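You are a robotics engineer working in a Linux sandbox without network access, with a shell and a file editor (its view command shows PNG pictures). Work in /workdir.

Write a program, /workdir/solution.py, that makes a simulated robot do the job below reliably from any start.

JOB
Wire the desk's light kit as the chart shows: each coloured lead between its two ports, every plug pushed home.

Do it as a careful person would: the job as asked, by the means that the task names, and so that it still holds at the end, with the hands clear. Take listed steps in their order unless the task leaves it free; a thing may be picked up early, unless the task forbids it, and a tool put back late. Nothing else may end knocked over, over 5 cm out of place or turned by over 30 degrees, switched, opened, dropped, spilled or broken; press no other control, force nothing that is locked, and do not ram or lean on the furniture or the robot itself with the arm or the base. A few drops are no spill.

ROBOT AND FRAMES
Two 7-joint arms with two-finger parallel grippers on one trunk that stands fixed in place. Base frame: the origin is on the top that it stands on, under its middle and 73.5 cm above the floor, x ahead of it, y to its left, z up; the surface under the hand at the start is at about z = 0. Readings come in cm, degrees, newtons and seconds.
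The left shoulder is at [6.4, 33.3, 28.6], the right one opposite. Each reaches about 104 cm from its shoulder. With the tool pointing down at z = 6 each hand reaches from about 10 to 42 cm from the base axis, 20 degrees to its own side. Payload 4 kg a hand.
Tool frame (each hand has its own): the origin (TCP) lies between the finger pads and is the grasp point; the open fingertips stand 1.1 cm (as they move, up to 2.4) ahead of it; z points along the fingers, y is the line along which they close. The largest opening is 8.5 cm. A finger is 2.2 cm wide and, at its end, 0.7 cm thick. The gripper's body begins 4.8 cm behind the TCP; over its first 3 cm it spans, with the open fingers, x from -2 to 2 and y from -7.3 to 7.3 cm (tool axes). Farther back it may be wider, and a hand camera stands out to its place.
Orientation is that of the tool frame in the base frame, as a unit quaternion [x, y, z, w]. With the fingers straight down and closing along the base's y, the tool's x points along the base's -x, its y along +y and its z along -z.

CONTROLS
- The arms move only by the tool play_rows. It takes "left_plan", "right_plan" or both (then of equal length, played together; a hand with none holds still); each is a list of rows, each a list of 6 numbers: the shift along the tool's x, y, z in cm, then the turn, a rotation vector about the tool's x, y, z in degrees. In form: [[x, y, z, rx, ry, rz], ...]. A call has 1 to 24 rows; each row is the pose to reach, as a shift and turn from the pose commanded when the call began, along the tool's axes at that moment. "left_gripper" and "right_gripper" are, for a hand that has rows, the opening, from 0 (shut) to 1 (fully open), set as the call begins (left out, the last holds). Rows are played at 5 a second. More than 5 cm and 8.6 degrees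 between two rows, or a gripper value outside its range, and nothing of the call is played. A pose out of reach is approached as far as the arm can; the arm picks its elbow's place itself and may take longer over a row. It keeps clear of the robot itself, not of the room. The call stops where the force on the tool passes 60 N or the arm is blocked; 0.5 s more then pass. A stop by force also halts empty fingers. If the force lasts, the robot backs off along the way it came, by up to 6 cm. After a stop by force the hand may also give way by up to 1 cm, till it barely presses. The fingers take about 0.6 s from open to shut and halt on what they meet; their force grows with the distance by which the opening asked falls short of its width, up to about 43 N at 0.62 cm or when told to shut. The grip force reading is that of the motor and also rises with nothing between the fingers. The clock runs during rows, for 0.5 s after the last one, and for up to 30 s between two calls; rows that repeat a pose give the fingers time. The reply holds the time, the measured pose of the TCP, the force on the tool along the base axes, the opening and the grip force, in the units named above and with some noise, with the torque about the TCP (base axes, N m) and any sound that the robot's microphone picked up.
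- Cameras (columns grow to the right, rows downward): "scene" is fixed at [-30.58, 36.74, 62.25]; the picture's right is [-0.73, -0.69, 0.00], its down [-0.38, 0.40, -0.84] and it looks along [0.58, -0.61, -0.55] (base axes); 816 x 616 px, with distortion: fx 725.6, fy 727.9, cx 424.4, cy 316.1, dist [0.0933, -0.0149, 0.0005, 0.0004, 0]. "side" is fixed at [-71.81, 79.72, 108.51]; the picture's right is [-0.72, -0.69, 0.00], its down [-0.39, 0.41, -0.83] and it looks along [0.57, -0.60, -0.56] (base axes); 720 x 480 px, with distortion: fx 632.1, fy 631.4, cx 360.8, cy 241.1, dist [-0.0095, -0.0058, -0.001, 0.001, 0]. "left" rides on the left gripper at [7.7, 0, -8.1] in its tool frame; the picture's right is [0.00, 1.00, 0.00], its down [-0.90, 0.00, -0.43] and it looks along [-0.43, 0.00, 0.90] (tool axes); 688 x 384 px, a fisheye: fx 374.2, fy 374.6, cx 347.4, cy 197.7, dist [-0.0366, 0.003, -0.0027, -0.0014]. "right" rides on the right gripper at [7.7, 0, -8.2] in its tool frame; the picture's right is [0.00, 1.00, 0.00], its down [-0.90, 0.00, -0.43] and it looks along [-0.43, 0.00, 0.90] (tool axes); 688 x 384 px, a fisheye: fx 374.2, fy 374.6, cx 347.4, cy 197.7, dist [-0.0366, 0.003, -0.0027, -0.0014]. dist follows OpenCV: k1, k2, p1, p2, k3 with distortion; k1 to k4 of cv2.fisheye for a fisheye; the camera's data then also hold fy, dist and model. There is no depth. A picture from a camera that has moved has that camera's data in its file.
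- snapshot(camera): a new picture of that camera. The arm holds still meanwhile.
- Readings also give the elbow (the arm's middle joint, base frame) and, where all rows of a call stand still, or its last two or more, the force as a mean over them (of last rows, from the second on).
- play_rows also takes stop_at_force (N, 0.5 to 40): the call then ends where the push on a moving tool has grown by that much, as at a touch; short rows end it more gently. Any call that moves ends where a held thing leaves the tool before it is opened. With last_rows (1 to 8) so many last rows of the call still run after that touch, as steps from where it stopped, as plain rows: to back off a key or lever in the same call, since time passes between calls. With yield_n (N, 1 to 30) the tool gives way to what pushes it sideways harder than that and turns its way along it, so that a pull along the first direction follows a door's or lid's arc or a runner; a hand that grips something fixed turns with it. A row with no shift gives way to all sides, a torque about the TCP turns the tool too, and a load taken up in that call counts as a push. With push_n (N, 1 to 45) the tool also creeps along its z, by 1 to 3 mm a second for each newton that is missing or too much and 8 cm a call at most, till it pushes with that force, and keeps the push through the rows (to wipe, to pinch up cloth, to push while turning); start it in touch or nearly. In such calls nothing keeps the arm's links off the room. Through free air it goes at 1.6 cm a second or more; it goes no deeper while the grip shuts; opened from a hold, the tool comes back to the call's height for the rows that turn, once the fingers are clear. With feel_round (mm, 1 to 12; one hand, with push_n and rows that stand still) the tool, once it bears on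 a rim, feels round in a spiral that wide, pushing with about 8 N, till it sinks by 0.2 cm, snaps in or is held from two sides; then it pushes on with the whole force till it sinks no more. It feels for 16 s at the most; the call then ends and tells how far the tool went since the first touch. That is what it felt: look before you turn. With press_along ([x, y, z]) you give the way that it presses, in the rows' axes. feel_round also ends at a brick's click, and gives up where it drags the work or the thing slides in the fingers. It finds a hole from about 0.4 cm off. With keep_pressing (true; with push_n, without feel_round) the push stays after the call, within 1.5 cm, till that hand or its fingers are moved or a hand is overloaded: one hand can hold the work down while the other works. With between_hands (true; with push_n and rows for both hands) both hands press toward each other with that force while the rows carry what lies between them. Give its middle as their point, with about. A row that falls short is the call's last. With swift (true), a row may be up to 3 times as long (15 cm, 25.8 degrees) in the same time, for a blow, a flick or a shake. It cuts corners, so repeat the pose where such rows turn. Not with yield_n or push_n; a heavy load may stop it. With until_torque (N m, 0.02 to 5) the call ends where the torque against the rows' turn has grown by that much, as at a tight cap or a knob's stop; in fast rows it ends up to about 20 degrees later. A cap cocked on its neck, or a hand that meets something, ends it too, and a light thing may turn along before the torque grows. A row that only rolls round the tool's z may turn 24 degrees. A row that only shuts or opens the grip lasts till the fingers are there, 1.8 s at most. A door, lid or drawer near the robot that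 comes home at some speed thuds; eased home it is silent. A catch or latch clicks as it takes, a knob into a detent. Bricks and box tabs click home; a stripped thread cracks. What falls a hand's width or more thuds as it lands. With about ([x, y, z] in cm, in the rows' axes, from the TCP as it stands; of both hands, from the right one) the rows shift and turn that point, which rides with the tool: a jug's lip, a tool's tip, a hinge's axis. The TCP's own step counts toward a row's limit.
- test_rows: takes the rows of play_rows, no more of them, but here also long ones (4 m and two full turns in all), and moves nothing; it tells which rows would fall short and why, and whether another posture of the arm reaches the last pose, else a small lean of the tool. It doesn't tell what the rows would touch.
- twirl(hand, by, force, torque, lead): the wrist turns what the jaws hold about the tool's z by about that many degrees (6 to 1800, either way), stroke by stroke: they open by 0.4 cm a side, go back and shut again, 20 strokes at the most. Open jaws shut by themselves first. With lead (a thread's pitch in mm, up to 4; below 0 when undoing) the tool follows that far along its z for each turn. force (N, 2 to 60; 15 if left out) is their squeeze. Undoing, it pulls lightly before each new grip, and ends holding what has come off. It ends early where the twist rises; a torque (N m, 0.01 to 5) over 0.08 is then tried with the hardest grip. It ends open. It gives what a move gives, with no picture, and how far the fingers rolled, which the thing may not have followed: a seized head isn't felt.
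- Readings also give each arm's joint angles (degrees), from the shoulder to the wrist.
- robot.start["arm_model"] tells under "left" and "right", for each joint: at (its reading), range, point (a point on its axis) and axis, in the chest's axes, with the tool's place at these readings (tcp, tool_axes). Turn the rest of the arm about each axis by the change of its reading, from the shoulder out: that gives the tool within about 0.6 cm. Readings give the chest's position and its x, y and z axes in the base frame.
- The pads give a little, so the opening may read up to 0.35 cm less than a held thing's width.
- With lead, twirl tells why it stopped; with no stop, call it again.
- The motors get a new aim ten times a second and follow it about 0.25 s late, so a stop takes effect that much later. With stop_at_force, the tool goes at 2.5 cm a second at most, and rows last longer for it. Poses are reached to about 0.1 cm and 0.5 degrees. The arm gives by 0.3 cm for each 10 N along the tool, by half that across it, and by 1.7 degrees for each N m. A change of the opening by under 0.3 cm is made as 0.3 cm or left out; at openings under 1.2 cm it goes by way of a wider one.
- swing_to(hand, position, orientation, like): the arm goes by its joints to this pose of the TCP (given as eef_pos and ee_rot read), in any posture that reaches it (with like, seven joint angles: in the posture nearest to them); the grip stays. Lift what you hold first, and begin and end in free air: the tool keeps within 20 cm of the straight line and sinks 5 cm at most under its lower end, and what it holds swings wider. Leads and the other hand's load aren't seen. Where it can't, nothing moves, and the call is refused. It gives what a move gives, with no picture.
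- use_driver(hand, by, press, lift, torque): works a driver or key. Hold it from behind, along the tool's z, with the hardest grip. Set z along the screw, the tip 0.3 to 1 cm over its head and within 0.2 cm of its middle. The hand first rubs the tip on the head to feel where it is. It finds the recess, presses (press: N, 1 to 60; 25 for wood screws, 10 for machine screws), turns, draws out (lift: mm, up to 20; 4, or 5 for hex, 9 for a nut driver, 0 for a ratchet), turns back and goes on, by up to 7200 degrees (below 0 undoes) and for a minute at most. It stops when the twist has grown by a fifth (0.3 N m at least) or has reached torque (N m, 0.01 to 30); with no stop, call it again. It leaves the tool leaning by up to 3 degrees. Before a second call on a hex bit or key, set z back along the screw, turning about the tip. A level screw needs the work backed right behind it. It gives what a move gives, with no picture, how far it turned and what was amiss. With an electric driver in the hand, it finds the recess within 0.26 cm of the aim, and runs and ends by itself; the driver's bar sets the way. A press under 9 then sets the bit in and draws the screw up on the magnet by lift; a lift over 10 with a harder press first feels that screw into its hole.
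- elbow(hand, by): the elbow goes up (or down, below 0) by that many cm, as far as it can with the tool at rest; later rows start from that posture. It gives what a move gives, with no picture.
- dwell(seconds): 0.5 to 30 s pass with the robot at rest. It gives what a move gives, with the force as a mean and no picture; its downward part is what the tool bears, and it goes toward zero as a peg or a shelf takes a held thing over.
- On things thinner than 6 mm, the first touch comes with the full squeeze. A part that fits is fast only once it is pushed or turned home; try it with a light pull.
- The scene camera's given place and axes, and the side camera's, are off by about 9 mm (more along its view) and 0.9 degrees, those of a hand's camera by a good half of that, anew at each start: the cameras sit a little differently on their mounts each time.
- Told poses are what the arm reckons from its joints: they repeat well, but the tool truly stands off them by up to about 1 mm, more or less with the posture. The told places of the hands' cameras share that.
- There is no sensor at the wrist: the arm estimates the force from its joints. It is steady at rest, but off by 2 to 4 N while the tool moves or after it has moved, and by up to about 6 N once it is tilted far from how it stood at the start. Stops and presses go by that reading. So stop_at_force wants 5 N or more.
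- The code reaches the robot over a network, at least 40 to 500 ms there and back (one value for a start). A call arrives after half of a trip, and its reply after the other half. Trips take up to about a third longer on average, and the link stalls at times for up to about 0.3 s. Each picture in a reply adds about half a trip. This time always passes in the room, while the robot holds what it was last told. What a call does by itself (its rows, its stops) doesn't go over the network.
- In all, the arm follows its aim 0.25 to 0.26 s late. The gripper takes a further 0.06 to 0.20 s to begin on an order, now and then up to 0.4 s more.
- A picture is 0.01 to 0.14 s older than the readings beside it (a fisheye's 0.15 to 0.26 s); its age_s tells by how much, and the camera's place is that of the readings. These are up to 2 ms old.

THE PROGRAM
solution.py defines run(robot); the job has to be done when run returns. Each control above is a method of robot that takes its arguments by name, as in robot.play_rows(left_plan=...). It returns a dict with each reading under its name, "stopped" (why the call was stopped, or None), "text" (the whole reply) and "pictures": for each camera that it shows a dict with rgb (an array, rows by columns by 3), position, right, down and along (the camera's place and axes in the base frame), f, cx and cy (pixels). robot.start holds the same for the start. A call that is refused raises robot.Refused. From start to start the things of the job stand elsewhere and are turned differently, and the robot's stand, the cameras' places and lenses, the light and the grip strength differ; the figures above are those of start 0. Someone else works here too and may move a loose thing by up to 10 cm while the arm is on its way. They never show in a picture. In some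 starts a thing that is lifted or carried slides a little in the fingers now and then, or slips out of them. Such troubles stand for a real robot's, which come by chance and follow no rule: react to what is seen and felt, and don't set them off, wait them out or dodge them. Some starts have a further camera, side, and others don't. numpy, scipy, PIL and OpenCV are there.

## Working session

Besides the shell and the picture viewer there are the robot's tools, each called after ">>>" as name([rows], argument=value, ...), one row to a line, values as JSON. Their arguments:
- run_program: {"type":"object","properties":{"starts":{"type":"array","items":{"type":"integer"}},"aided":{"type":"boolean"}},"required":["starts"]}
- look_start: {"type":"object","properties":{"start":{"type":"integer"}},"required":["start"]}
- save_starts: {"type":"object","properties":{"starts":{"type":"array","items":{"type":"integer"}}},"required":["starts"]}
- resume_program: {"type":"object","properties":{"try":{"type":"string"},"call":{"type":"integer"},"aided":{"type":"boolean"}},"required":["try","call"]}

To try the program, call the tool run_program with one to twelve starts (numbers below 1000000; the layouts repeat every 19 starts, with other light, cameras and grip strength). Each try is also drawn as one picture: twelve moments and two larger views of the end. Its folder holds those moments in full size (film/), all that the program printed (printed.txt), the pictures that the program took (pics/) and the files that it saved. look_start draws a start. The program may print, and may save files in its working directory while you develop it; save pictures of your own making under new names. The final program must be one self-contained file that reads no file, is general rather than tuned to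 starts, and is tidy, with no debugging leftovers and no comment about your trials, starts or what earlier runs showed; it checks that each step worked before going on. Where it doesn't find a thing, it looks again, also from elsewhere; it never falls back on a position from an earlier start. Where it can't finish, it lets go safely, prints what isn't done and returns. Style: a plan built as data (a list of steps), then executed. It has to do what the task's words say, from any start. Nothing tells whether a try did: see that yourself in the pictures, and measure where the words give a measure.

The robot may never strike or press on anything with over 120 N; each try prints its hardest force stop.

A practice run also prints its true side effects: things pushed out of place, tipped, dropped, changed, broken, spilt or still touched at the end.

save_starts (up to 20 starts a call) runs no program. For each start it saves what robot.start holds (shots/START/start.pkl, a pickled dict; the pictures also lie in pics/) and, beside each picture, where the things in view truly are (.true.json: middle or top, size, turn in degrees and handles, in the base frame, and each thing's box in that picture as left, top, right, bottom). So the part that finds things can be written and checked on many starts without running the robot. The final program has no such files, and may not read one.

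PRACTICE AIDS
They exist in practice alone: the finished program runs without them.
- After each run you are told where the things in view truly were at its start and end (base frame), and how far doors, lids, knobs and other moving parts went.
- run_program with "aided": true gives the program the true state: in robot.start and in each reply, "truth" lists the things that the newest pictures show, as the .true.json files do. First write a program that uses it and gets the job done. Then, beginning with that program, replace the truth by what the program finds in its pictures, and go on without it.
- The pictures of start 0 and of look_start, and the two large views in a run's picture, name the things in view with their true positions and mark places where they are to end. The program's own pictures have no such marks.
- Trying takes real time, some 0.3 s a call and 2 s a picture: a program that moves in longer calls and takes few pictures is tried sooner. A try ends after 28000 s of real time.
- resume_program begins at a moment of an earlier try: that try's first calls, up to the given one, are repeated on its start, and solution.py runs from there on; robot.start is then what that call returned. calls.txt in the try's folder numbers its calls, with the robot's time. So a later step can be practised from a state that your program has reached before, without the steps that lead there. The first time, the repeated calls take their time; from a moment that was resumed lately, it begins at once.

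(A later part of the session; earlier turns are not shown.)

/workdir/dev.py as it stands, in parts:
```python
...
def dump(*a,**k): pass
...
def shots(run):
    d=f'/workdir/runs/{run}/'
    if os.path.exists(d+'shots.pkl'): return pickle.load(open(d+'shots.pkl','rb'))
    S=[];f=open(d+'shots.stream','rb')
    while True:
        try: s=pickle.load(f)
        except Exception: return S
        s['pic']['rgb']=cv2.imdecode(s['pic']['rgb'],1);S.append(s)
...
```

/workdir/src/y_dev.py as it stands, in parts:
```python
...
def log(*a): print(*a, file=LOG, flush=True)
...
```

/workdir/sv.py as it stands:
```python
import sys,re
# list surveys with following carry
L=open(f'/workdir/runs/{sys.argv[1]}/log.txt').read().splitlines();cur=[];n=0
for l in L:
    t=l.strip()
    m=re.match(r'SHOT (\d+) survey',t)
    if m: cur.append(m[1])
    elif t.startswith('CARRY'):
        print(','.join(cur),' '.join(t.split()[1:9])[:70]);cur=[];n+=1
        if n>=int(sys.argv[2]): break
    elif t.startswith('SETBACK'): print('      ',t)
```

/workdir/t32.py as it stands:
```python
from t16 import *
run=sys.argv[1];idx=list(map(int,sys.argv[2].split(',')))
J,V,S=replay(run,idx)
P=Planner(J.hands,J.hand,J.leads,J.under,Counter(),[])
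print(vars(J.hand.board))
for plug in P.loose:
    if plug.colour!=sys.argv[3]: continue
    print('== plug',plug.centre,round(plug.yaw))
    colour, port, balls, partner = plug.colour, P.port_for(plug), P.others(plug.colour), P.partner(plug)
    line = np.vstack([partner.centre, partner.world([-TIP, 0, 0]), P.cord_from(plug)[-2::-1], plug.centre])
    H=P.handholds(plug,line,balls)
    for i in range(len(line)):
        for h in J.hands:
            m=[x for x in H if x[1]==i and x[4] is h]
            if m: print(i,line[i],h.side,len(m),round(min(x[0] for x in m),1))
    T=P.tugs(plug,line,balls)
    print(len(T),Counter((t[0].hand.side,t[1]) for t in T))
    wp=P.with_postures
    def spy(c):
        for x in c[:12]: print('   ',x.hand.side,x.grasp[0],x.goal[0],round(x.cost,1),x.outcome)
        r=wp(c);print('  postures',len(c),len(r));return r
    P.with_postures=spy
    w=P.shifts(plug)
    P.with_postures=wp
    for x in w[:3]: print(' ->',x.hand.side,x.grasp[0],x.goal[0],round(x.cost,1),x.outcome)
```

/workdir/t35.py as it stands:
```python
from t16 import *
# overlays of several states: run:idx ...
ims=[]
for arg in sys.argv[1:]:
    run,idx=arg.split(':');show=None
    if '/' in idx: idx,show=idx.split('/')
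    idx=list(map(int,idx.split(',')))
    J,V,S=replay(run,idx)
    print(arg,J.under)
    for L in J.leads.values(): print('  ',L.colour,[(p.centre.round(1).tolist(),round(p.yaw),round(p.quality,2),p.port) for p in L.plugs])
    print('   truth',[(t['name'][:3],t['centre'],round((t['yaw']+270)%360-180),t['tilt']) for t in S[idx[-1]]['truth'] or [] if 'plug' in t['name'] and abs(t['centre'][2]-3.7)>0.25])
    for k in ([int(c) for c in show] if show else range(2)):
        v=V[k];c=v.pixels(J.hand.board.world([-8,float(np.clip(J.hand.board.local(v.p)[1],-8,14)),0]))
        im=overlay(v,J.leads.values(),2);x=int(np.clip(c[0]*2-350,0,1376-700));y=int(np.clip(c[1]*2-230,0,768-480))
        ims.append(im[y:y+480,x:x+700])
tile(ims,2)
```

View /workdir/v/a.png

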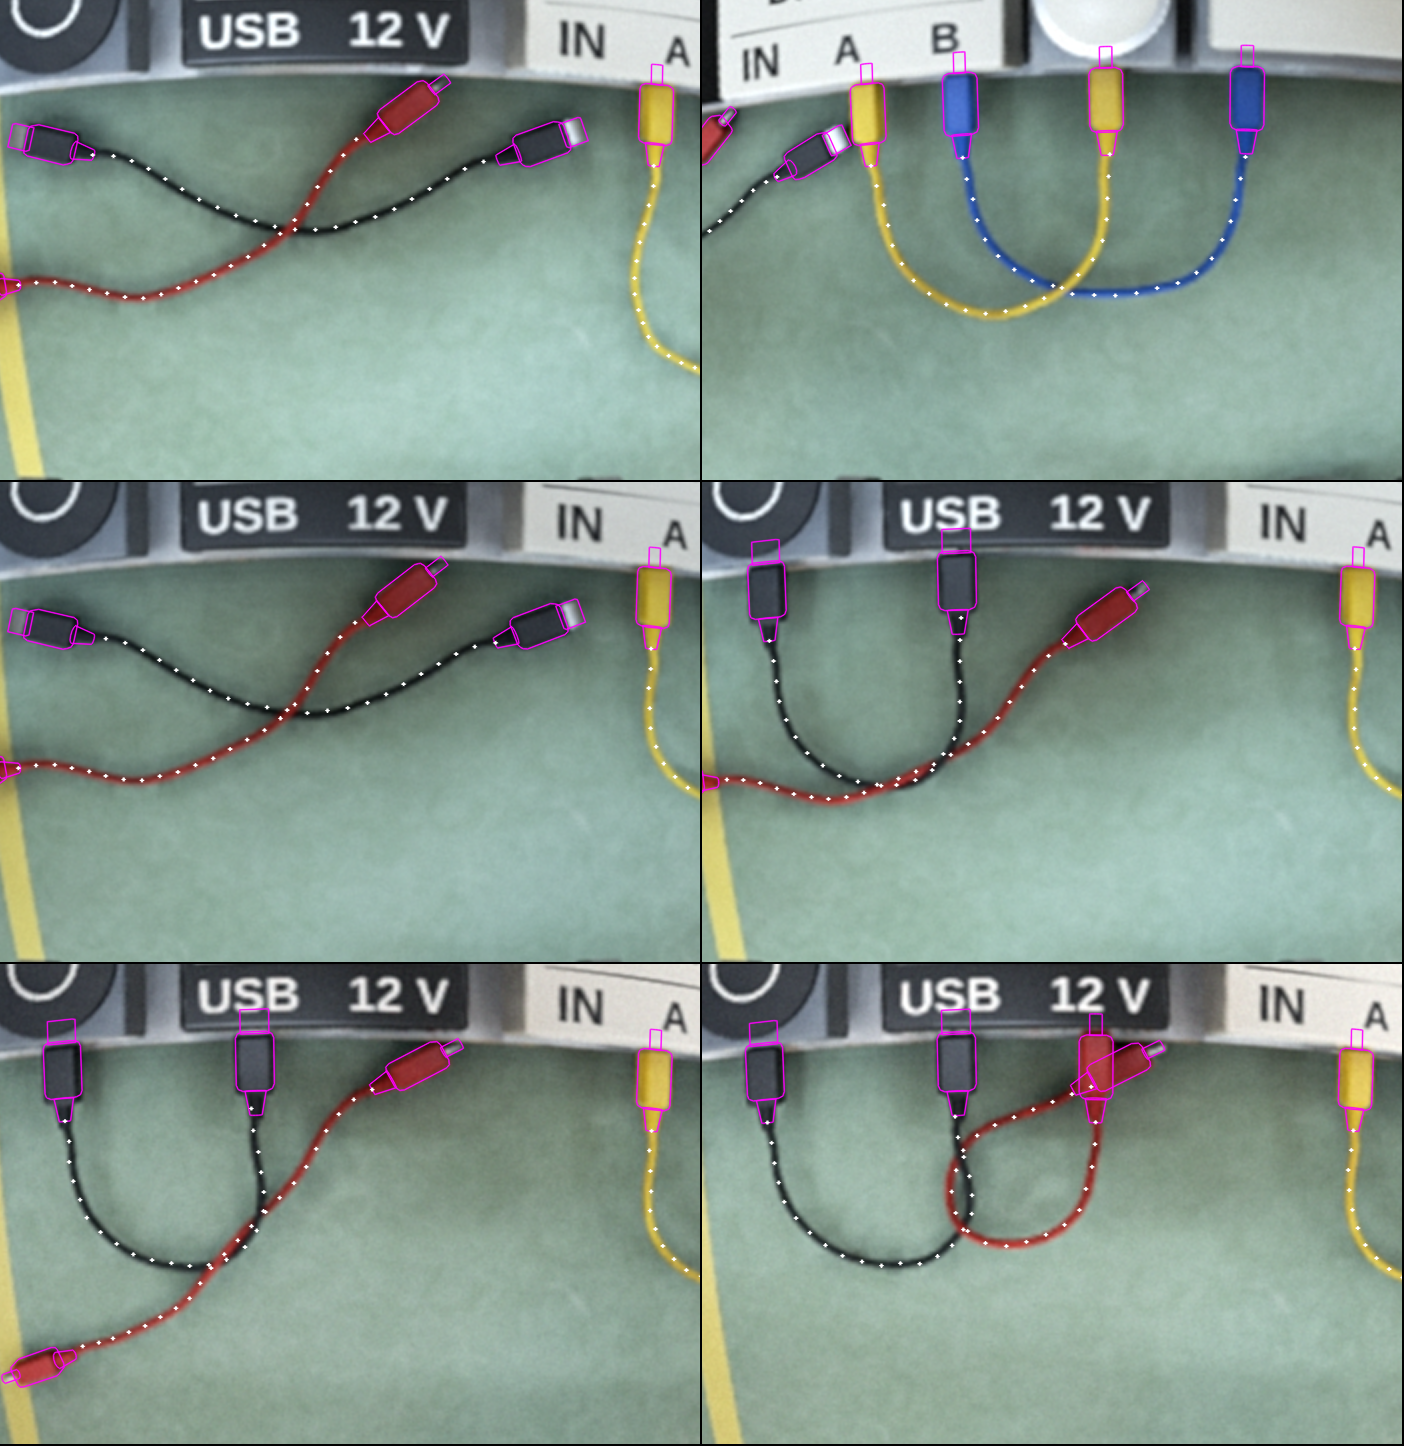

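```bash
cd /workdir && grep -n "  rank\|^CARRY\|OUTCOME\|  under" runs/018_start17/log.txt | sed -n 1,90p | cut -c1-200; python t32.py 018_start17 44,45 red | cut -c1-200 | head -80
```

```text
89:  under {'black': {'red'}, 'red': set(), 'yellow': set(), 'blue': set()}
91:  rank black POWER USB [29.21 -6.35  0.6 ] -67 0.95 harm 16.5 way None
92:  rank black PAD [29.49 18.09  0.6 ] 73 0.92 harm 7.7 way None
93:  rank red DIMMER IN [30.69  0.38  0.7 ] -52 0.98 harm 21.0 way None
94:  rank red POWER 12 V [22.09 23.    0.7 ] 94 0.98 harm 12.9 way 0.7
95:  rank yellow SPOT [ 14.51 -28.87   0.7 ] -81 0.98 harm 5.7 way None
96:  rank yellow DIMMER A [17.45 -4.64  0.7 ] 66 0.98 harm 7.8 way 0.0
97:  rank blue STRIP [ 26.07 -39.23   0.7 ] -75 0.98 harm 2.2 way 0.5
98:  rank blue DIMMER B [ 26.54 -14.82   0.7 ] 72 0.98 harm 2.8 way 0.9
99:CARRY blue STRIP left [ 26.07 -39.23   0.7 ] -75 grasp [ 25.9  -38.61   2.62] [ 0.04 -0.17 -0.98] REV goal [ 30.45 -28.2    5.62] None 1.2 2.8 0 [73. 61. -4. 42.  4. 67. -1.]
170:  under {'black': {'red'}, 'red': set(), 'yellow': set(), 'blue': set()}
172:  rank black POWER USB [29.2  -6.34  0.6 ] -67 0.96 harm 16.5 way None
173:  rank black PAD [29.48 18.1   0.6 ] 74 0.92 harm 7.7 way None
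174:  rank red DIMMER IN [30.69  0.4   0.7 ] -52 0.98 harm 21.0 way None
175:  rank red POWER 12 V [22.09 23.02  0.7 ] 94 0.98 harm 12.9 way 0.7
176:  rank yellow SPOT [ 14.5  -28.83   0.7 ] -81 0.98 harm 5.7 way None
177:  rank yellow DIMMER A [17.43 -4.64  0.7 ] 66 0.98 harm 10.7 way 0.0
178:  rank blue DIMMER B [ 25.75 -14.7    0.7 ] 47 0.98 harm 0.0 way 0.1
179:CARRY blue DIMMER B left [ 25.75 -14.7    0.7 ] 47 grasp [ 25.54 -14.92   2.47] [ 0.  0. -1.] REV goal [ 30.78 -15.55   5.47] None 0.2 2.8 0 [  80.   40.   21.   88.  -16.   55. -101.]
242:  under {'black': {'red'}, 'red': set(), 'yellow': set(), 'blue': set()}
244:  rank black POWER USB [29.17 -6.31  0.6 ] -67 0.97 harm 16.5 way None
245:  rank black PAD [29.45 18.16  0.6 ] 73 0.92 harm 7.7 way None
246:  rank red DIMMER IN [30.66  0.42  0.7 ] -52 0.99 harm 20.9 way None
247:  rank red POWER 12 V [22.06 23.08  0.7 ] 93 0.98 harm 12.9 way 0.7
248:  rank yellow SPOT [ 14.47 -28.82   0.7 ] -81 0.98 harm 2.2 way None
249:  rank yellow DIMMER A [17.4 -4.6  0.7] 66 0.98 harm 2.7 way 0.0
250:CARRY yellow DIMMER A left [17.4 -4.6  0.7] 66 grasp [17.28 -4.88  2.47] [ 0.  0. -1.] REV goal [ 30.77 -11.05   5.47] None 0.1 2.8 0 [  94.   28.   29.  113.  -20.   43. -120.]
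314:  under {'black': {'red'}, 'red': set(), 'yellow': set(), 'blue': set()}
316:  rank black POWER USB [29.18 -6.27  0.6 ] -67 0.96 harm 16.5 way None
317:  rank black PAD [29.49 18.1   0.6 ] 74 0.92 harm 7.7 way None
318:  rank red POWER 12 V [22.08 23.02  0.7 ] 94 0.98 harm 11.7 way 0.7
319:  rank red DIMMER IN [30.67  0.41  0.7 ] -51 0.98 harm 19.7 way None
320:  rank yellow SPOT [ 15.5  -26.47   0.7 ] -108 0.98 harm 0.0 way 1.8
321:CARRY yellow SPOT left [ 15.5  -26.47   0.7 ] -108 grasp [ 15.83 -25.49   2.7 ] [-0.11 -0.32 -0.94] REV goal [ 30.06 -22.05   5.7 ] None 3.5 2.8 0 [ 49.  44. -39.  97.  29.  32.  11.]
382:  under {'black': {'red'}, 'red': set(), 'yellow': set(), 'blue': set()}
384:  rank black POWER USB [29.19 -6.31  0.6 ] -67 0.95 harm 16.5 way None
385:  rank black PAD [29.52 18.08  0.6 ] 73 0.93 harm 7.7 way None
386:  rank red POWER 12 V [22.1 23.   0.7] 94 0.98 harm 11.9 way 0.7
387:  rank red DIMMER IN [30.69  0.37  0.7 ] -51 0.97 harm 19.7 way None
388:  rank yellow SPOT [ 15.54 -25.69   0.7 ] -106 0.98 harm 1.5 way 1.6
389:CARRY yellow SPOT left [ 15.54 -25.69   0.7 ] -106 grasp [ 15.81 -24.7    2.7 ] [-0.09 -0.33 -0.94] REV goal [ 30.06 -22.05   5.7 ] None 2.9 2.8 0 [ 50.  42. -37.  99.  28.  30.   8.]
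462:  under {'black': {'red'}, 'red': set(), 'yellow': set(), 'blue': {'yellow'}}
464:  rank black POWER USB [29.18 -6.29  0.6 ] -67 0.96 harm 16.5 way None
465:  rank black PAD [29.46 18.1   0.6 ] 73 0.93 harm 7.7 way None
466:  rank red POWER 12 V [22.06 23.03  0.7 ] 94 0.98 harm 11.7 way 0.7
467:  rank red DIMMER IN [30.68  0.39  0.7 ] -51 0.98 harm 19.7 way None
468:CARRY black None left [29.46 18.1   0.6 ] 73 grasp [25.15  2.15  2.42] [ 0.  0. -1.] REV goal [20.16  0.36  2.57] [25.15  2.15  0.22] 5.5 1.7 0.0 [  93.   30.   49.  119.  -32.   45. -134.]
469:OUTCOME (array([27.2 , 15.03,  0.6 ]), 55, np.float64(1.4184544245515984), np.float64(0.9)) 3 False 2.5
516:  under {'black': {'red'}, 'red': set(), 'yellow': set(), 'blue': {'yellow'}}
518:  rank black POWER USB [24.46 -8.    0.6 ] -65 0.94 harm 16.5 way None
519:  rank black PAD [26.97 14.66  0.6 ] 53 0.89 harm 7.7 way 0.5
520:  rank red DIMMER IN [30.58  0.39  0.7 ] -51 0.99 harm 19.9 way None
521:  rank red POWER 12 V [22.09 23.    0.7 ] 94 0.98 harm 8.5 way 0.7
522:CARRY black PAD left [26.97 14.66  0.6 ] 53 grasp [26.64 14.23  2.56] [ 0.07  0.1  -0.99] REV goal [30.49 15.95  5.66] None 1.1 3.1 0 [  48.   17.   -5.  131.   14.   35. -118.]
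577:  under {'black': set(), 'red': {'black'}, 'yellow': set(), 'blue': {'yellow'}}
579:  rank black POWER USB [23.4  -2.22  0.6 ] -75 0.95 harm 0.0 way 0.0
580:  rank red POWER 12 V [21.38 22.28  0.7 ] 81 0.98 harm 12.8 way None
581:  rank red DIMMER IN [28.98  0.85  0.7 ] -42 0.98 harm 12.5 way 1.9
582:CARRY black POWER USB left [23.4  -2.22  0.6 ] -75 grasp [23.33 -1.93  2.45] [ 0.  0. -1.] REV goal [30.74  7.2   5.55] None 0.1 3.1 0 [ 40.  31. -33. 112.  24.  44. -11.]
635:  under {'black': set(), 'red': {'black'}, 'yellow': set(), 'blue': {'yellow'}}
637:  rank red DIMMER IN [29.55  0.49  0.7 ] -53 0.98 harm 5.0 way None
638:  rank red POWER 12 V [21.47 23.33  0.7 ] 89 0.98 harm 2.2 way None
639:CARRY red None right [21.47 23.33  0.7 ] 89 grasp [21.47 23.33  2.51] [ 0.  0. -1.] REV goal [15.73 16.16  2.66] None 2.9 2.2 0.0 [70. 47. -8. 71.  7. 62. 10.]
640:OUTCOME (array([15.47, 16.4 ,  0.7 ]), 90, np.float64(0.585892857142857), np.float64(0.0)) -17 False 2.5
684:  under {'black': set(), 'red': {'black'}, 'yellow': set(), 'blue': {'yellow'}}
686:  rank red DIMMER IN [30.92 -0.02  0.7 ] -61 0.99 harm 5.0 way None
687:  rank red POWER 12 V [15.39 20.26  0.7 ] 109 0.98 harm 2.2 way 0.4
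688:CARRY red POWER 12 V right [15.39 20.26  0.7 ] 109 grasp [15.59 19.66  2.62] [-0.06  0.16 -0.98] REV goal [30.33  1.29  5.62] None 0.8 2.8 0 [ 66.  36. -14.  96.   5.  40.  28.]
737:  under {'black': {'red'}, 'red': set(), 'yellow': set(), 'blue': {'yellow'}}
739:  rank red DIMMER IN [30.86 -0.01  0.7 ] -62 0.77 harm 0.0 way None
740:CARRY red None right [30.86 -0.01  0.7 ] -62 grasp [24.27  2.14  4.77] [ 0.3  -0.16 -0.94] FWD goal [25.46  3.71  4.92] [24.55  1.99  3.9 ] 53.6 1.7 0.0 [ 59.  34. -33. 107.  41.  61.  38.]
741:OUTCOME (array([31.22,  2.13,  0.7 ]), -55, np.float64(12.6), np.float64(32.51686572507193)) 37 True 0.8
776:  under {'black': set(), 'red': {'black'}, 'yellow': set(), 'blue': {'yellow'}}
778:  rank red POWER 12 V [30.71  1.35  3.7 ] -1 0.76 harm 3.7 way 0.2
779:  rank red DIMMER IN [30.84 -0.02  0.7 ] -61 0.76 harm 1.5 way None
780:CARRY red POWER 12 V right [30.71  1.35  3.7 ] -1 grasp [30.41  1.36  5.47] [ 0.  0. -1.] REV goal [30.67  1.29  5.47] None 0.3 2.8 0 [ 57.  26.   4. 105.  -2.  48. -53.]
826:  under {'black': set(), 'red': {'black'}, 'yellow': set(), 'blue': {'yellow'}}
828:  rank red DIMMER IN [30.79 -0.07  0.7 ] -57 0.76 harm 1.5 way None
829:CARRY red None right [30.79 -0.07  0.7 ] -57 grasp [23.09  3.54  5.22] [ 0.  0. -1.] REV goal [27.13  4.34  5.37] [23.09  3.54  4.3 ] 62.9 1.7 0.0 [ 89.  27.  33. 110. -19.  49. -94.]
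830:OUTCOME (array([32.74,  1.99,  0.7 ]), -47, np.float64(12.6), np.float64(44.1350315232155)) 41 True 0.8
885:  under {'black': {'red'}, 'red': set(), 'yellow': set(), 'blue': {'yellow'}}
887:  rank red DIMMER IN [21.8  22.35  0.7 ] 104 0.1 harm 3.0 way None
888:CARRY red None right [21.8  22.35  0.7 ] 104 grasp [22.25 19.51  4.02] [ 0.  0. -1.] REV goal [16.35 12.79  4.17] [22.25 19.51  3.1 ] 10.9 1.7 0.0 [ -90.  -46. -142.   78.  -29.   65.   42.]
889:OUTCOME (array([13.85, 16.84,  0.7 ]), 108, np.float64(0.3191418651708371), np.float64(4.879475670760546)) 30 True 0.8
937:  under {'black': {'red'}, 'red': set(), 'yellow': set(), 'blue': {'yellow'}}
939:  rank red DIMMER IN [21.77 22.36  0.7 ] 105 0.1 harm 4.5 way None
940:CARRY red None left [21.77 22.36  0.7 ] 105 grasp [22.4  18.38  4.01] [-0.03  0.17 -0.98] REV goal [16.77 13.67  4.16] [22.38 18.54  3.1 ] 10.9 1.7 0.0 [ -3.  39. -78. 130.  45.  62. 156.]
941:OUTCOME (array([12.55, 17.32,  0.7 ]), 139, np.float64(0.3201706259131353), np.float64(3.6573928219801894)) 48 True 0.8
984:  under {'black': {'red'}, 'red': set(), 'yellow': set(), 'blue': {'yellow'}}
986:  rank red DIMMER IN [25.88 22.02  0.7 ] 91 0.11 harm 6.0 way None
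{'x': np.float64(32.54867014210407), 'y': np.float64(-11.046992328215504), 'yaw': np.float64(0.08362946264576207), 'axes': array([[ 1., -0.,  0.],
       [ 0.,  1.,  0.],
       [ 0.,  0.,  1.]])}
== plug [29.55  0.49  0.7 ] -53
0 [21.47 23.33  0.7 ] left 4 4.6
0 [21.47 23.33  0.7 ] right 17 2.6
2 [21.42 19.51  0.22] left 2 4.7
2 [21.42 19.51  0.22] right 10 3.1
3 [21.23 18.53  0.22] left 2 4.6
3 [21.23 18.53  0.22] right 10 3.0
4 [20.91 17.58  0.22] left 2 5.5
4 [20.91 17.58  0.22] right 10 3.1
5 [20.58 16.64  0.22] right 4 4.5
19 [25.99  4.51  0.5 ] left 2 3.4
19 [25.99  4.51  0.5 ] right 2 3.9
20 [26.79  3.91  0.5 ] left 4 2.2
20 [26.79  3.91  0.5 ] right 6 2.7
21 [27.5  3.2  0.5] left 4 2.6
21 [27.5  3.2  0.5] right 4 3.1
500 Counter({('right', 4): 71, ('right', 20): 69, ('right', 3): 68, ('left', 20): 65, ('right', 0): 59, ('right', 2): 54, ('right', 21): 26, ('left', 21): 22, ('left', 19): 16, ('right', 19): 14, ('ri
    left [26.79  3.91  2.42] [19.39  1.37  2.57] 3.5 (array([23.31, -1.07,  0.7 ]), -40, np.float64(0.21874999999999992), np.float64(0.0))
    left [26.51  4.15  2.58] [22.78  2.66  2.73] 3.6 (array([26.86, -0.07,  0.7 ]), -41, np.float64(0.45303394982783446), np.float64(0.0))
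    right [26.79  3.91  2.42] [21.11  3.69  2.57] 3.7 (array([23.78,  0.1 ,  0.7 ]), -58, np.float64(0.25379140612171225), np.float64(0.0))
    left [26.51  4.15  2.58] [23.37 -0.58  2.73] 3.7 (array([27.63, -3.06,  0.7 ]), -39, np.float64(0.6536487835669094), np.float64(0.0))
    left [27.26  3.48  2.58] [20.55  2.87  2.73] 3.7 (array([22.37, -0.47,  0.7 ]), -66, np.float64(0.21874999999999992), np.float64(0.0))
    left [26.51  4.15  2.58] [15.3   2.58  2.73] 3.8 (array([18.38, -1.28,  0.7 ]), -61, np.float64(0.21874999999999992), np.float64(0.0))
    left [26.51  4.15  2.58] [16.36 -2.42  2.73] 3.9 (array([19.51, -6.19,  0.7 ]), -60, np.float64(0.21874999999999992), np.float64(0.0))
    right [26.51  4.15  2.58] [21.82  0.96  2.73] 3.9 (array([26.31, -1.17,  0.7 ]), -34, np.float64(0.3027775979762718), np.float64(0.0))
    left [27.26  3.48  2.58] [23.27 -1.62  2.73] 3.9 (array([24.96, -4.99,  0.7 ]), -69, np.float64(0.38823147745201103), np.float64(0.0))
    left [26.79  3.91  2.42] [18.39  2.14  2.57] 3.9 (array([22.03, -0.69,  0.7 ]), -46, np.float64(0.21874999999999992), np.float64(0.0))
    right [26.51  4.15  2.58] [17.93  5.16  2.73] 4.0 (array([21.44,  1.7 ,  0.7 ]), -51, np.float64(0.21874999999999992), np.float64(0.0))
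    left [26.79  3.91  2.42] [22.2  -5.2   2.57] 4.0 (array([26.4, -7.1,  0.7]), -33, np.float64(0.35227931034081517), np.float64(0.0))
  postures 80 56
 -> left [26.79  3.91  2.42] [19.39  1.37  2.57] 3.6 (array([23.31, -1.07,  0.7 ]), -40, np.float64(0.21874999999999992), np.float64(0.0))
 -> left [26.51  4.15  2.58] [23.37 -0.58  2.73] 3.8 (array([27.63, -3.06,  0.7 ]), -39, np.float64(0.6536487835669094), np.float64(0.0))
 -> right [26.79  3.91  2.42] [21.11  3.69  2.57] 3.9 (array([23.78,  0.1 ,  0.7 ]), -58, np.float64(0.25379140612171225), np.float64(0.0))
== plug [21.47 23.33  0.7 ] 89
2 [27.5  3.2  0.5] left 4 4.1
2 [27.5  3.2  0.5] right 4 4.6
3 [26.79  3.91  0.5 ] left 4 3.5
3 [26.79  3.91  0.5 ] right 6 4.0
4 [25.99  4.51  0.5 ] left 2 4.6
4 [25.99  4.51  0.5 ] right 2 5.1
18 [20.58 16.64  0.22] right 4 3.5
19 [20.91 17.58  0.22] left 2 4.3
19 [20.91 17.58  0.22] right 10 1.9
20 [21.23 18.53  0.22] left 2 3.3
20 [21.23 18.53  0.22] right 10 1.6
21 [21.42 19.51  0.22] left 2 3.1
21 [21.42 19.51  0.22] right 10 1.5
23 [21.47 23.33  0.7 ] left 4 2.7
23 [21.47 23.33  0.7 ] right 17 0.7
500 Counter({('right', 23): 100, ('right', 20): 96, ('right', 21): 85, ('right', 19): 82, ('left', 3): 18, ('right', 18): 17, ('right', 3): 15, ('left', 23): 14, ('left', 2): 13, ('left', 21): 13, ('l
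    right [21.47 23.33  2.51] [21.1  18.93  2.66] 2.1 (array([20.97, 19.1 ,  0.7 ]), 74, np.float64(0.6169485800221028), np.float64(0.0))
    right [21.47 23.33  2.51] [16.75 20.01  2.66] 2.2 (array([16.6 , 20.16,  0.7 ]), 92, np.float64(0.6676762427257514), np.float64(0.0))
    right [21.47 22.98  2.66] [21.63 19.16  2.81] 2.3 (array([21.64, 19.58,  0.7 ]), 79, np.float64(0.6069050054562559), np.float64(0.0))
    right [21.47 23.33  2.51] [16.57 21.62  2.66] 2.4 (array([16.39, 21.88,  0.7 ]), 87, np.float64(0.8193524411344294), np.float64(0.0))
    right [21.47 22.98  2.66] [17.48 20.46  2.81] 2.4 (array([17.41, 20.85,  0.7 ]), 97, np.float64(0.666179013275213), np.float64(0.0))
    right [21.48 23.67  2.66] [18.91 18.69  2.81] 2.5 (array([18.82, 18.41,  0.7 ]), 89, np.float64(0.5718324323371959), np.float64(0.0))
    right [21.47 23.33  2.51] [15.7  20.46  2.66] 2.6 (array([15.47, 20.79,  0.7 ]), 86, np.float64(0.7823651813506523), np.float64(0.0))
    right [21.47 22.98  2.66] [18.18 17.23  2.81] 2.6 (array([18.09, 17.66,  0.7 ]), 88, np.float64(0.5780922176881559), np.float64(0.0))
    right [21.47 23.33  2.51] [17.94 16.44  2.66] 2.6 (array([17.64, 16.94,  0.7 ]), 74, np.float64(0.5880208918055833), np.float64(0.0))
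    right [21.48 23.67  2.66] [17.1  19.4   2.81] 2.7 (array([16.89, 19.19,  0.7 ]), 92, np.float64(0.6256228362382119), np.float64(0.0))
    right [21.48 23.67  2.66] [17.48 19.33  2.81] 2.7 (array([17.23, 19.17,  0.7 ]), 89, np.float64(0.6256228362382119), np.float64(0.0))
    right [21.47 23.33  2.51] [13.28 16.96  2.66] 2.8 (array([13.15, 17.04,  0.7 ]), 108, np.float64(0.7560986833673762), np.float64(0.0))
  postures 79 34
 -> right [21.47 23.33  2.51] [21.1  18.93  2.66] 2.3 (array([20.97, 19.1 ,  0.7 ]), 74, np.float64(0.6169485800221028), np.float64(0.0))
 -> right [21.47 23.33  2.51] [16.75 20.01  2.66] 2.5 (array([16.6 , 20.16,  0.7 ]), 92, np.float64(0.6676762427257514), np.float64(0.0))
 -> right [21.47 22.98  2.66] [21.63 19.16  2.81] 2.5 (array([21.64, 19.58,  0.7 ]), 79, np.float64(0.6069050054562559), np.float64(0.0))
```

```bash
cd /workdir && cat > t36.py <<'EOF'
# partner's place before and after the first plug of a lead goes in
import re,glob,numpy as np,pickle
PORTS={"PAD":27,"POWER USB":18.25,"POWER 12 V":12.25,"DIMMER IN":4.5,"DIMMER A":0,"DIMMER B":-4.5,"SPOT":-11,"STRIP":-17.15}
rows=[]
for d in sorted(glob.glob('runs/01[0-9]*')):
    try: L=open(d+'/log.txt').read().splitlines()
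    except: continue
    states=[];cur=[];shots=[];B=None
    for l in L:
        t=l.strip()
        if t.startswith('adjust'):
            v=re.findall(r'array\(\[(.*?)\]\)',t)
            if len(v)>=2: B=[float(x) for x in v[1].split(',')]
        m=re.match(r'SHOT (\d+) survey',t)
        if m: shots.append(int(m[1]))
        m=re.match(r'rank (\w+) (.*?) \[(.*?)\] (\S+) (\S+) harm (\S+) way (\S+)',t)
        if m: cur.append((m[1],m[2],np.array([float(x) for x in m[3].split()]),float(m[4]),m[7]))
        m=re.match(r'CARRY (\w+) (.*?) (left|right) ',t)
        if m: states.append((cur,m[1],m[2],shots));cur=[];shots=[]
    for (a,col,port,sh),(b,*_) in zip(states,states[1:]):
        A=[x for x in a if x[0]==col];Bb=[x for x in b if x[0]==col]
        if port!='None' and len(A)==2 and len(Bb)==1 and B and Bb[0][1]!=port:
            me=[x for x in A if x[1]==port];pa=[x for x in A if x[1]!=port]
            if not me or not pa: continue
            o=np.array([B[0],B[1]+PORTS[port],0]);s=np.sign(PORTS[pa[0][1]]-PORTS[port])
            f=lambda x:(*((x[2]-o)[:2]*[1,s]),x[3]*s)
            rows.append((d[5:],col,port,f(me[0]),f(pa[0]),f(Bb[0]),pa[0][4],Bb[0][4],sh))
pickle.dump(rows,open('partners.pkl','wb'))
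print(len(rows))
seen=set()
for r in sorted(rows,key=lambda r:r[4][1]):
    k=(r[1],*np.round(np.array(r[4][:2])/2),*np.round(np.array(r[3][:2])/2))
    if k in seen: continue
    seen.add(k)
    if r[4][1]<9 or r[7]=='None' and r[5][0]>-5: print(r[0],r[1][:3],r[2],'me %.0f,%.0f,%.0f'%r[3],'| partner %.0f,%.0f,%.0f'%r[4],r[6],'-> %.0f,%.0f,%.0f'%r[5],r[7])
EOF
python t36.py
```

```text
285
018_start18 yel SPOT me -2,0,0 | partner -27,-8,-159 None -> -22,-14,-128 None
014_start115 bla POWER USB me -15,-26,-64 | partner -19,-2,80 None -> -25,2,141 None
017_start155 bla POWER USB me -15,-24,-65 | partner -18,0,79 0.0 -> -20,12,115 1.4
014_start117 bla POWER USB me -15,-24,-65 | partner -18,0,80 0.0 -> -26,2,155 3.8
010_start112 red POWER 12 V me -11,-22,-94 | partner -2,1,51 None -> -3,3,-1 None
018_start17 red POWER 12 V me -17,-19,-109 | partner -2,1,61 None -> -2,1,62 None
018_start17 red POWER 12 V me -2,-0,1 | partner -2,1,61 None -> -2,1,57 None
010_start108 bla POWER USB me -14,-22,-71 | partner -15,3,73 0.0 -> -16,13,93 0.5
017_start152 blu DIMMER B me -7,-16,-30 | partner -12,3,52 None -> -12,3,52 None
018_start12 red POWER 12 V me -8,-20,-58 | partner -13,4,86 0.1 -> -16,13,89 None
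017_start139 red POWER 12 V me -11,-20,-71 | partner -12,4,74 0.0 -> -13,14,73 0.7
016_start145 red POWER 12 V me -9,-20,-64 | partner -13,4,84 0.1 -> -15,14,89 None
016_start145 bla POWER USB me -10,-14,-35 | partner -11,6,53 0.0 -> -15,10,80 0.0
014_start125 red POWER 12 V me -13,-17,-75 | partner -12,7,71 0.0 -> -13,14,74 0.9
016_start163 red POWER 12 V me -13,-17,-76 | partner -12,7,72 0.0 -> -13,13,75 0.7
014_start132 red POWER 12 V me -11,-17,-59 | partner -17,7,88 0.0 -> -19,12,111 1.2
015_start130 bla POWER USB me -14,-17,-65 | partner -17,8,81 0.5 -> -19,9,104 0.6
015_start127 red POWER 12 V me -12,-17,-77 | partner -11,8,71 0.0 -> -13,11,70 1.7
015_start144 yel SPOT me -15,-16,-82 | partner -11,8,67 None -> -11,8,44 None
017_start142 bla POWER USB me -6,-14,-46 | partner -9,8,62 0.3 -> -10,13,61 0.5
014_start129 yel SPOT me -9,-16,-73 | partner -9,8,73 0.0 -> -10,13,59 2.4
016_start147 bla POWER USB me -8,-14,-59 | partner -6,9,55 0.5 -> -7,11,42 0.0
016_start160 bla POWER USB me -8,-12,-47 | partner -7,9,47 0.0 -> -10,11,53 0.0
010_start107 blu STRIP me -7,-10,-83 | partner -3,14,63 None -> -4,14,37 None
```

```bash
cd /workdir && python - <<'EOF'
import re,glob,numpy as np
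v=[]
for f in glob.glob('runs/01[4-7]*/log.txt'):
    for m in re.findall(r'port ([A-Z0-9 ]+?) (-?\d+\.\d+) (\S+) True',open(f).read()): v.append((float(m[1]),float(m[2]),m[0] in('PAD','POWER USB')))
v=np.array(v)
for b in (0,1):
    w=v[v[:,2]==b];print(len(w),np.percentile(w[:,1],[0,1,10,50,90,99,99.7,100]),np.percentile(w[:,0],[0,1,10,50]))
EOF
python sv.py 018_start18 30 | cut -c1-100; tail -5 runs/018_start18/printed.txt
```

```text
1812 [-2.2     -0.21    -0.12    -0.04     0.06     0.4489   0.53567  0.59   ] [0.07   0.7811 0.95   0.98  ]
578 [-0.75   -0.6323 -0.43   -0.31   -0.21   -0.13   -0.11   -0.07  ] [0.6   0.65  0.747 0.84 ]
13,14 blue STRIP right [ 26.06 -47.62 0.7 ]
       SETBACK bring it slipped out of the fingers
16,17 blue STRIP right [ 24.79 -46.57 0.7 ]
20,21 blue DIMMER B left [ 27.66 -23.36 0.7
25,26 yellow DIMMER A left [ 22.22 -20.53 0.7
       SETBACK bring it slipped out of the fingers
28,29 yellow DIMMER A left [ 22.26 -20.32 0.7
32,33 yellow None left [ 17.25 -37.15 0.7 ]
35,36 yellow SPOT left [ 11.18 -21.86 0.7 ]
       SETBACK bring it slipped out of the fingers
38,39,40,41,42 black None left [ 30.15 -15.64 0.6 ]
44,45,46,47,48 yellow None left [ 6.46 -14.35 0.7 ]
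       SETBACK take_aim the cord is not where it was
50,51,52,53,54 yellow None left [ 6.52 -14.22 0.7 ]
       SETBACK take_aim the cord is not where it was
56,57,58,59,60 black POWER USB left [ 23.88 -15.06 0.6
       SETBACK bring the lead is caught, or the arm can't go on
62,63,64,65,66 black POWER USB left [ 24.19 -15.05 0.6
       SETBACK bring the lead is caught, or the arm can't go on
68,69,70,71,72 black POWER USB left [ 24.37 -14.88 0.6
       SETBACK bring it slipped out of the fingers
74,75,76,77,78 black POWER USB left [ 25.42 -15.99 0.6
81,82,83,84,85 yellow SPOT left [ 24.54 -13.91 0.7 ]
88,89,90,91,92 red DIMMER IN left [ 15.25 -16.09 0.7
95,96,97,98,99 red None left [17.37 0.1 0.7 ] 97
101,102,103,104,105 black PAD left [23.77 9.75 0.6 ] 51
108,109,110,111,112 red POWER 12 V left [15.4 -4.19 0.7
115,116,117,118,119 yellow None left [ 5.37 -39.18 0.7 ]
       SETBACK bring the lead is caught, or the arm can't go on
121,122,123,124,125 yellow SPOT left [ 30.38 -32.02 3.7 ]
128,129,130,131,132 yellow None left [ 10.48 -46.49 0.7 ]
       SETBACK take_aim the cord is not where it was
134,135,136,137,138 yellow None left [ 10.47 -46.49 0.7 ]
       SETBACK take_aim the cord is not where it was
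140,141,142,143,144 yellow None left [ 9.31 -45.11 0.7 ]
       SETBACK take_aim the cord is not where it was
146,147,148,149,150 yellow None left [ 9.36 -45.19 0.7 ]
       SETBACK take_aim the cord is not where it was
152,153,154,155,156 yellow None left [ 10.41 -46.47 0.7 ]
       SETBACK take_aim the cord is not where it was
158,159,160,161,162 yellow None left [ 9.31 -45.11 0.7 ]
       SETBACK take_aim the cord is not where it was
164,165,166,167,168 yellow None left [ 9.47 -45.1 0.7 ]
       SETBACK take_aim the cord is not where it was
170,171,172,173,174 yellow None left [ 10.55 -46.56 0.7 ]
       SETBACK take_aim the cord is not where it was
176,177,178,179,180 yellow None left [ 9.25 -45.12 0.7 ]
take_aim: the cord is not where it was
take_aim: the cord is not where it was
take_aim: the cord is not where it was
take_aim: the cord is not where it was
Not done: the yellow plug is not home in DIMMER A.
```

```bash
cd /workdir && python t35.py 018_start18:35,36/0 018_start18:44,45,46,47,48/0 018_start18:62,63,64,65,66/0 018_start18:81,82,83,84,85/0 018_start18:115,116,117,118,119/0 018_start18:128,129,130,131,132/0 2>&1 | grep "018\|yel" | cut -c1-300; grep -h "True$" runs/01[4-7]*/log.txt | grep " port " | awk '$(NF-1)>0.13' | wc -l;  for f in runs/01[4-7]*/log.txt; do grep "True$" $f | grep " port " | awk -v f=$f '$(NF-1)>0.13{n++;s=s" "$2$3":"$(NF-1)} END{if(n)print f,n,substr(s,1,150)}'; done
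```

```text
018_start18:35,36/0 {'black': set(), 'red': {'yellow'}, 'yellow': set(), 'blue': set()}
   yellow [([30.9, -21.0, 3.7], -1, np.float32(0.94), 'DIMMER A'), ([6.5, -14.4, 0.7], 170, np.float32(0.09), None)]
   truth [('bla', [28.5, 8.9, 0.6], 76, 90), ('bla', [30.1, -15.4, 0.6], -69, 90), ('red', [21.4, 7.5, 0.7], 58, 90), ('red', [15.3, -16.1, 0.7], -87, 90), ('yel', [11.4, -21.7, 0.7], -153, 90)]
018_start18:44,45,46,47,48/0 {'black': set(), 'red': {'yellow'}, 'yellow': set(), 'blue': set()}
   yellow [([30.9, -20.9, 3.7], -1, np.float32(0.96), 'DIMMER A'), ([6.5, -14.4, 0.7], 165, np.float32(0.09), None)]
   truth [('bla', [24.6, 6.7, 0.6], 51, 90), ('bla', [23.8, -14.9, 0.6], -54, 90), ('red', [21.4, 7.5, 0.7], 58, 90), ('red', [15.3, -16.1, 0.7], -87, 90), ('yel', [14.9, -26.0, 0.7], -125, 90)]
018_start18:62,63,64,65,66/0 {'black': set(), 'red': {'yellow'}, 'yellow': set(), 'blue': set()}
   yellow [([30.9, -21.1, 3.7], 1, np.float32(0.95), 'DIMMER A'), ([8.1, -9.5, 0.7], 146, np.float32(0.08), None)]
   truth [('bla', [24.6, 6.7, 0.6], 53, 90), ('bla', [24.2, -15.0, 0.6], -54, 90), ('red', [21.4, 7.5, 0.7], 58, 90), ('red', [15.3, -16.1, 0.7], -87, 90), ('yel', [14.4, -26.1, 0.7], -132, 90)]
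018_start18:81,82,83,84,85/0 {'black': set(), 'red': set(), 'yellow': {'black'}, 'blue': set()}
   yellow [([24.5, -13.9, 0.7], -121, np.float32(0.97), None), ([40.2, 5.0, 0.7], 27, 0.0, None)]
   truth [('bla', [24.0, 8.3, 0.6], 46, 90), ('red', [21.4, 7.5, 0.7], 58, 90), ('red', [15.3, -16.1, 0.7], -87, 90), ('yel', [30.8, -12.2, 0.9], -71, 90), ('yel', [24.5, -13.9, 0.8], -32, 87)]
018_start18:115,116,117,118,119/0 {'black': set(), 'red': set(), 'yellow': set(), 'blue': {'yellow'}}
   yellow [([30.9, -32.1, 3.7], 0, np.float32(0.93), 'SPOT'), ([5.2, -37.1, 0.7], -148, np.float32(0.09), None)]
   truth [('yel', [23.2, -25.5, 0.7], 88, 90)]
018_start18:128,129,130,131,132/0 {'black': set(), 'red': set(), 'yellow': set(), 'blue': {'yellow'}}
   yellow [([30.9, -32.0, 3.7], 0, np.float32(0.93), 'SPOT'), ([10.5, -46.5, 0.7], -128, np.float32(0.09), None)]
   truth [('yel', [24.1, -28.3, 0.7], 89, 90)]
31
runs/014_start115/log.txt 1  DIMMERIN:0.16
runs/014_start119/log.txt 21  DIMMERA:0.47 SPOT0.8:0.48 DIMMERA:0.54 SPOT0.77:0.5 DIMMERA:0.49 SPOT0.77:0.58 DIMMERA:0.44 SPOT0.79:0.51 DIMMERA:0.47 SPOT0.8:0.5 DIMMERA:0.5 SPOT0.
runs/014_start125/log.txt 3  SPOT0.96:0.15 SPOT0.96:0.14 SPOT0.98:0.14
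runs/016_start145/log.txt 1  DIMMERA:0.14
runs/016_start224/log.txt 1  SPOT0.96:0.14
runs/016_start262/log.txt 4  SPOT0.94:0.15 SPOT0.97:0.14 SPOT0.95:0.17 SPOT0.97:0.15
```

View /workdir/v/a.png

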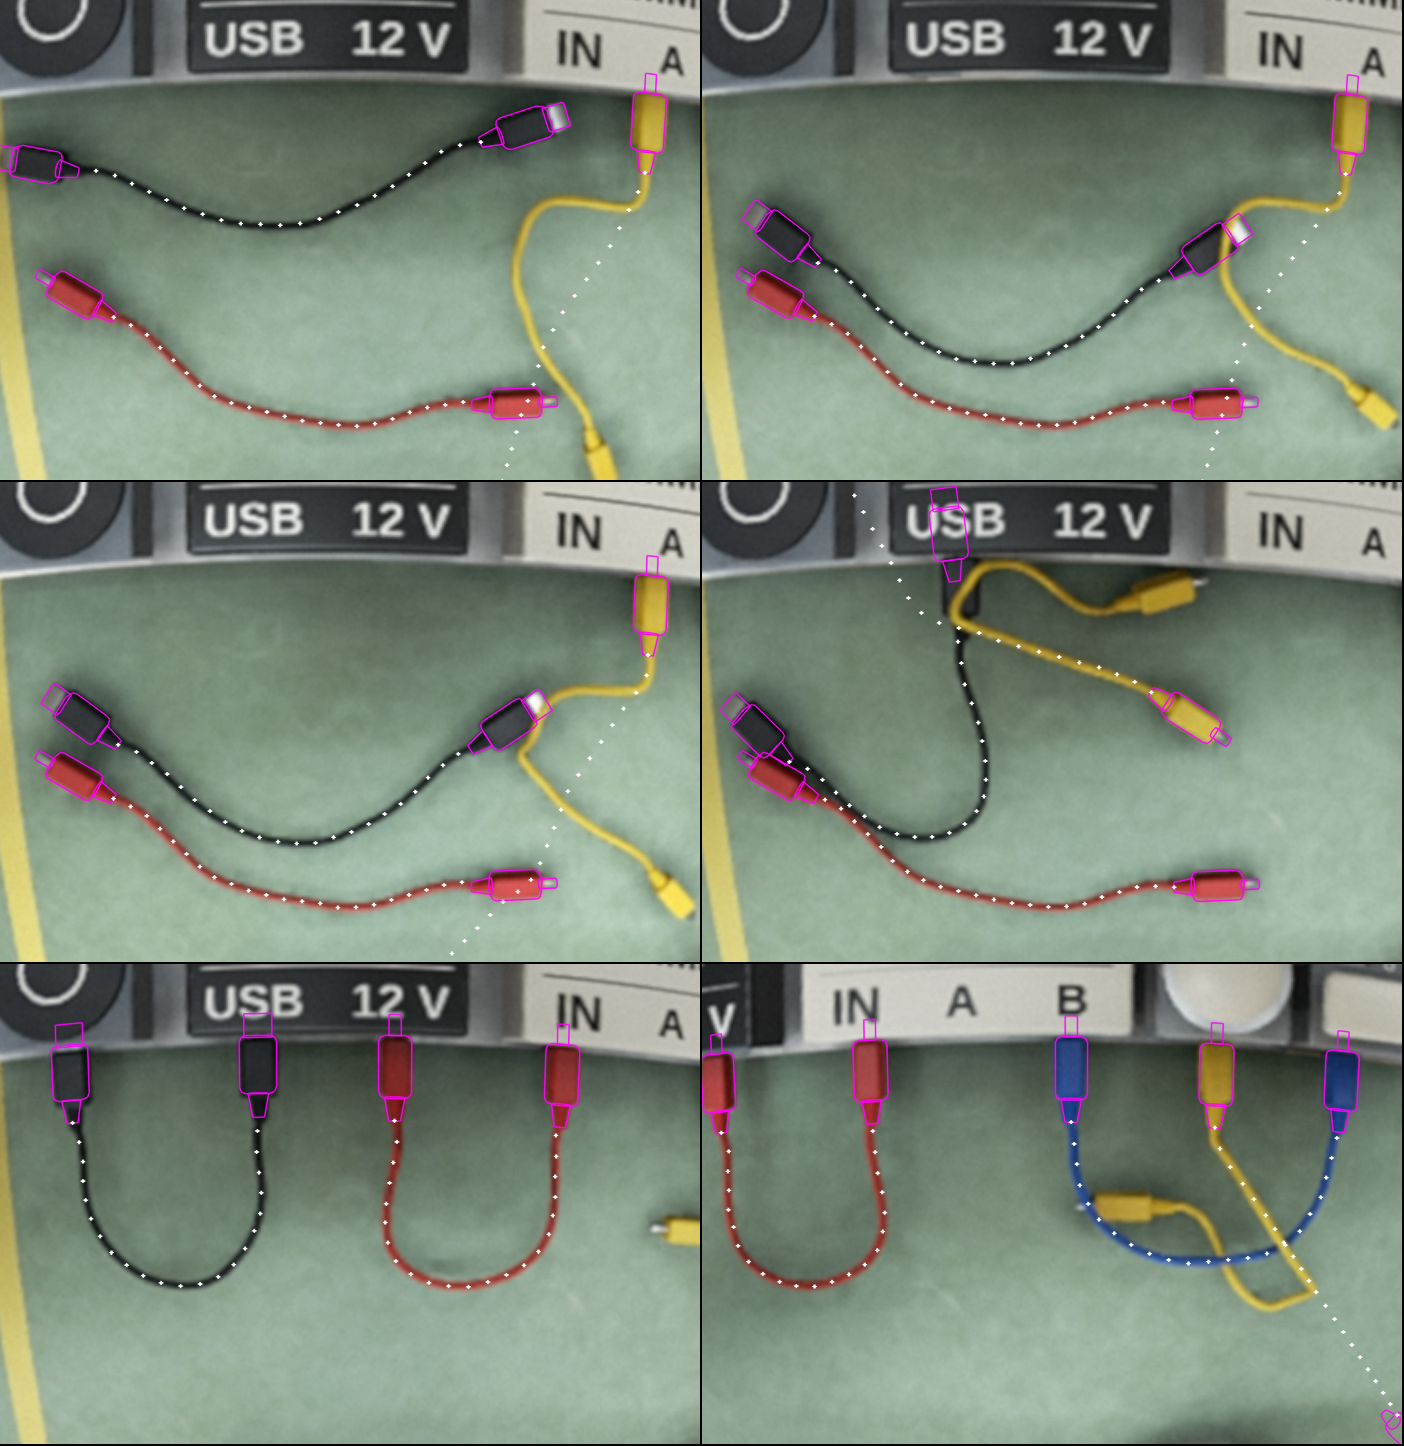

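```bash
cd /workdir && python - <<'EOF'
import re,glob,numpy as np
v=[]
for f in sorted(glob.glob('runs/01[5-8]*/log.txt')):
    ref={}
    for m in re.findall(r'port ([A-Z0-9 ]+?) (-?\d+\.\d+) (\S+) (True|False)',open(f).read()):
        if m[3]=='False': ref.pop(m[0],0);continue
        s=float(m[2])
        if m[0] in ref:
            v.append((s-ref[m[0]],m[0] in('PAD','POWER USB')))
            if s-ref[m[0]]>0.17: print(f[5:-8],m,ref[m[0]])
        ref.setdefault(m[0],s)
v=np.array(v)
for b in (0,1):
    w=v[v[:,1]==b];print(len(w),np.percentile(w[:,0],[1,10,50,90,97,99,99.7]))
EOF
```

```text
015_start167 ('PAD', '0.75', '-0.36', 'True') -0.56
016_start224 ('POWER USB', '0.84', '-0.11', 'True') -0.28
016_start243 ('POWER USB', '0.9', '-0.23', 'True') -0.41
016_start243 ('POWER USB', '0.85', '-0.22', 'True') -0.41
016_start243 ('POWER USB', '0.86', '-0.22', 'True') -0.41
018_start1 ('STRIP', '0.99', '0.22', 'True') -0.02
018_start1 ('STRIP', '0.98', '0.22', 'True') -0.02
018_start12 ('POWER USB', '0.95', '-0.06', 'True') -0.26
018_start16 ('PAD', '0.79', '-0.19', 'True') -0.37
018_start16 ('PAD', '0.8', '-0.12', 'True') -0.37
018_start17 ('PAD', '0.81', '-0.23', 'True') -0.41
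018_start17 ('PAD', '0.8', '-0.23', 'True') -0.41
018_start18 ('SPOT', '0.9', '0.61', 'True') 0.1
018_start18 ('SPOT', '0.88', '0.6', 'True') 0.1
2154 [-0.09    -0.04     0.       0.04     0.07     0.09     0.13623]
716 [-0.16    -0.06     0.02     0.1      0.1455   0.18     0.19855]
```

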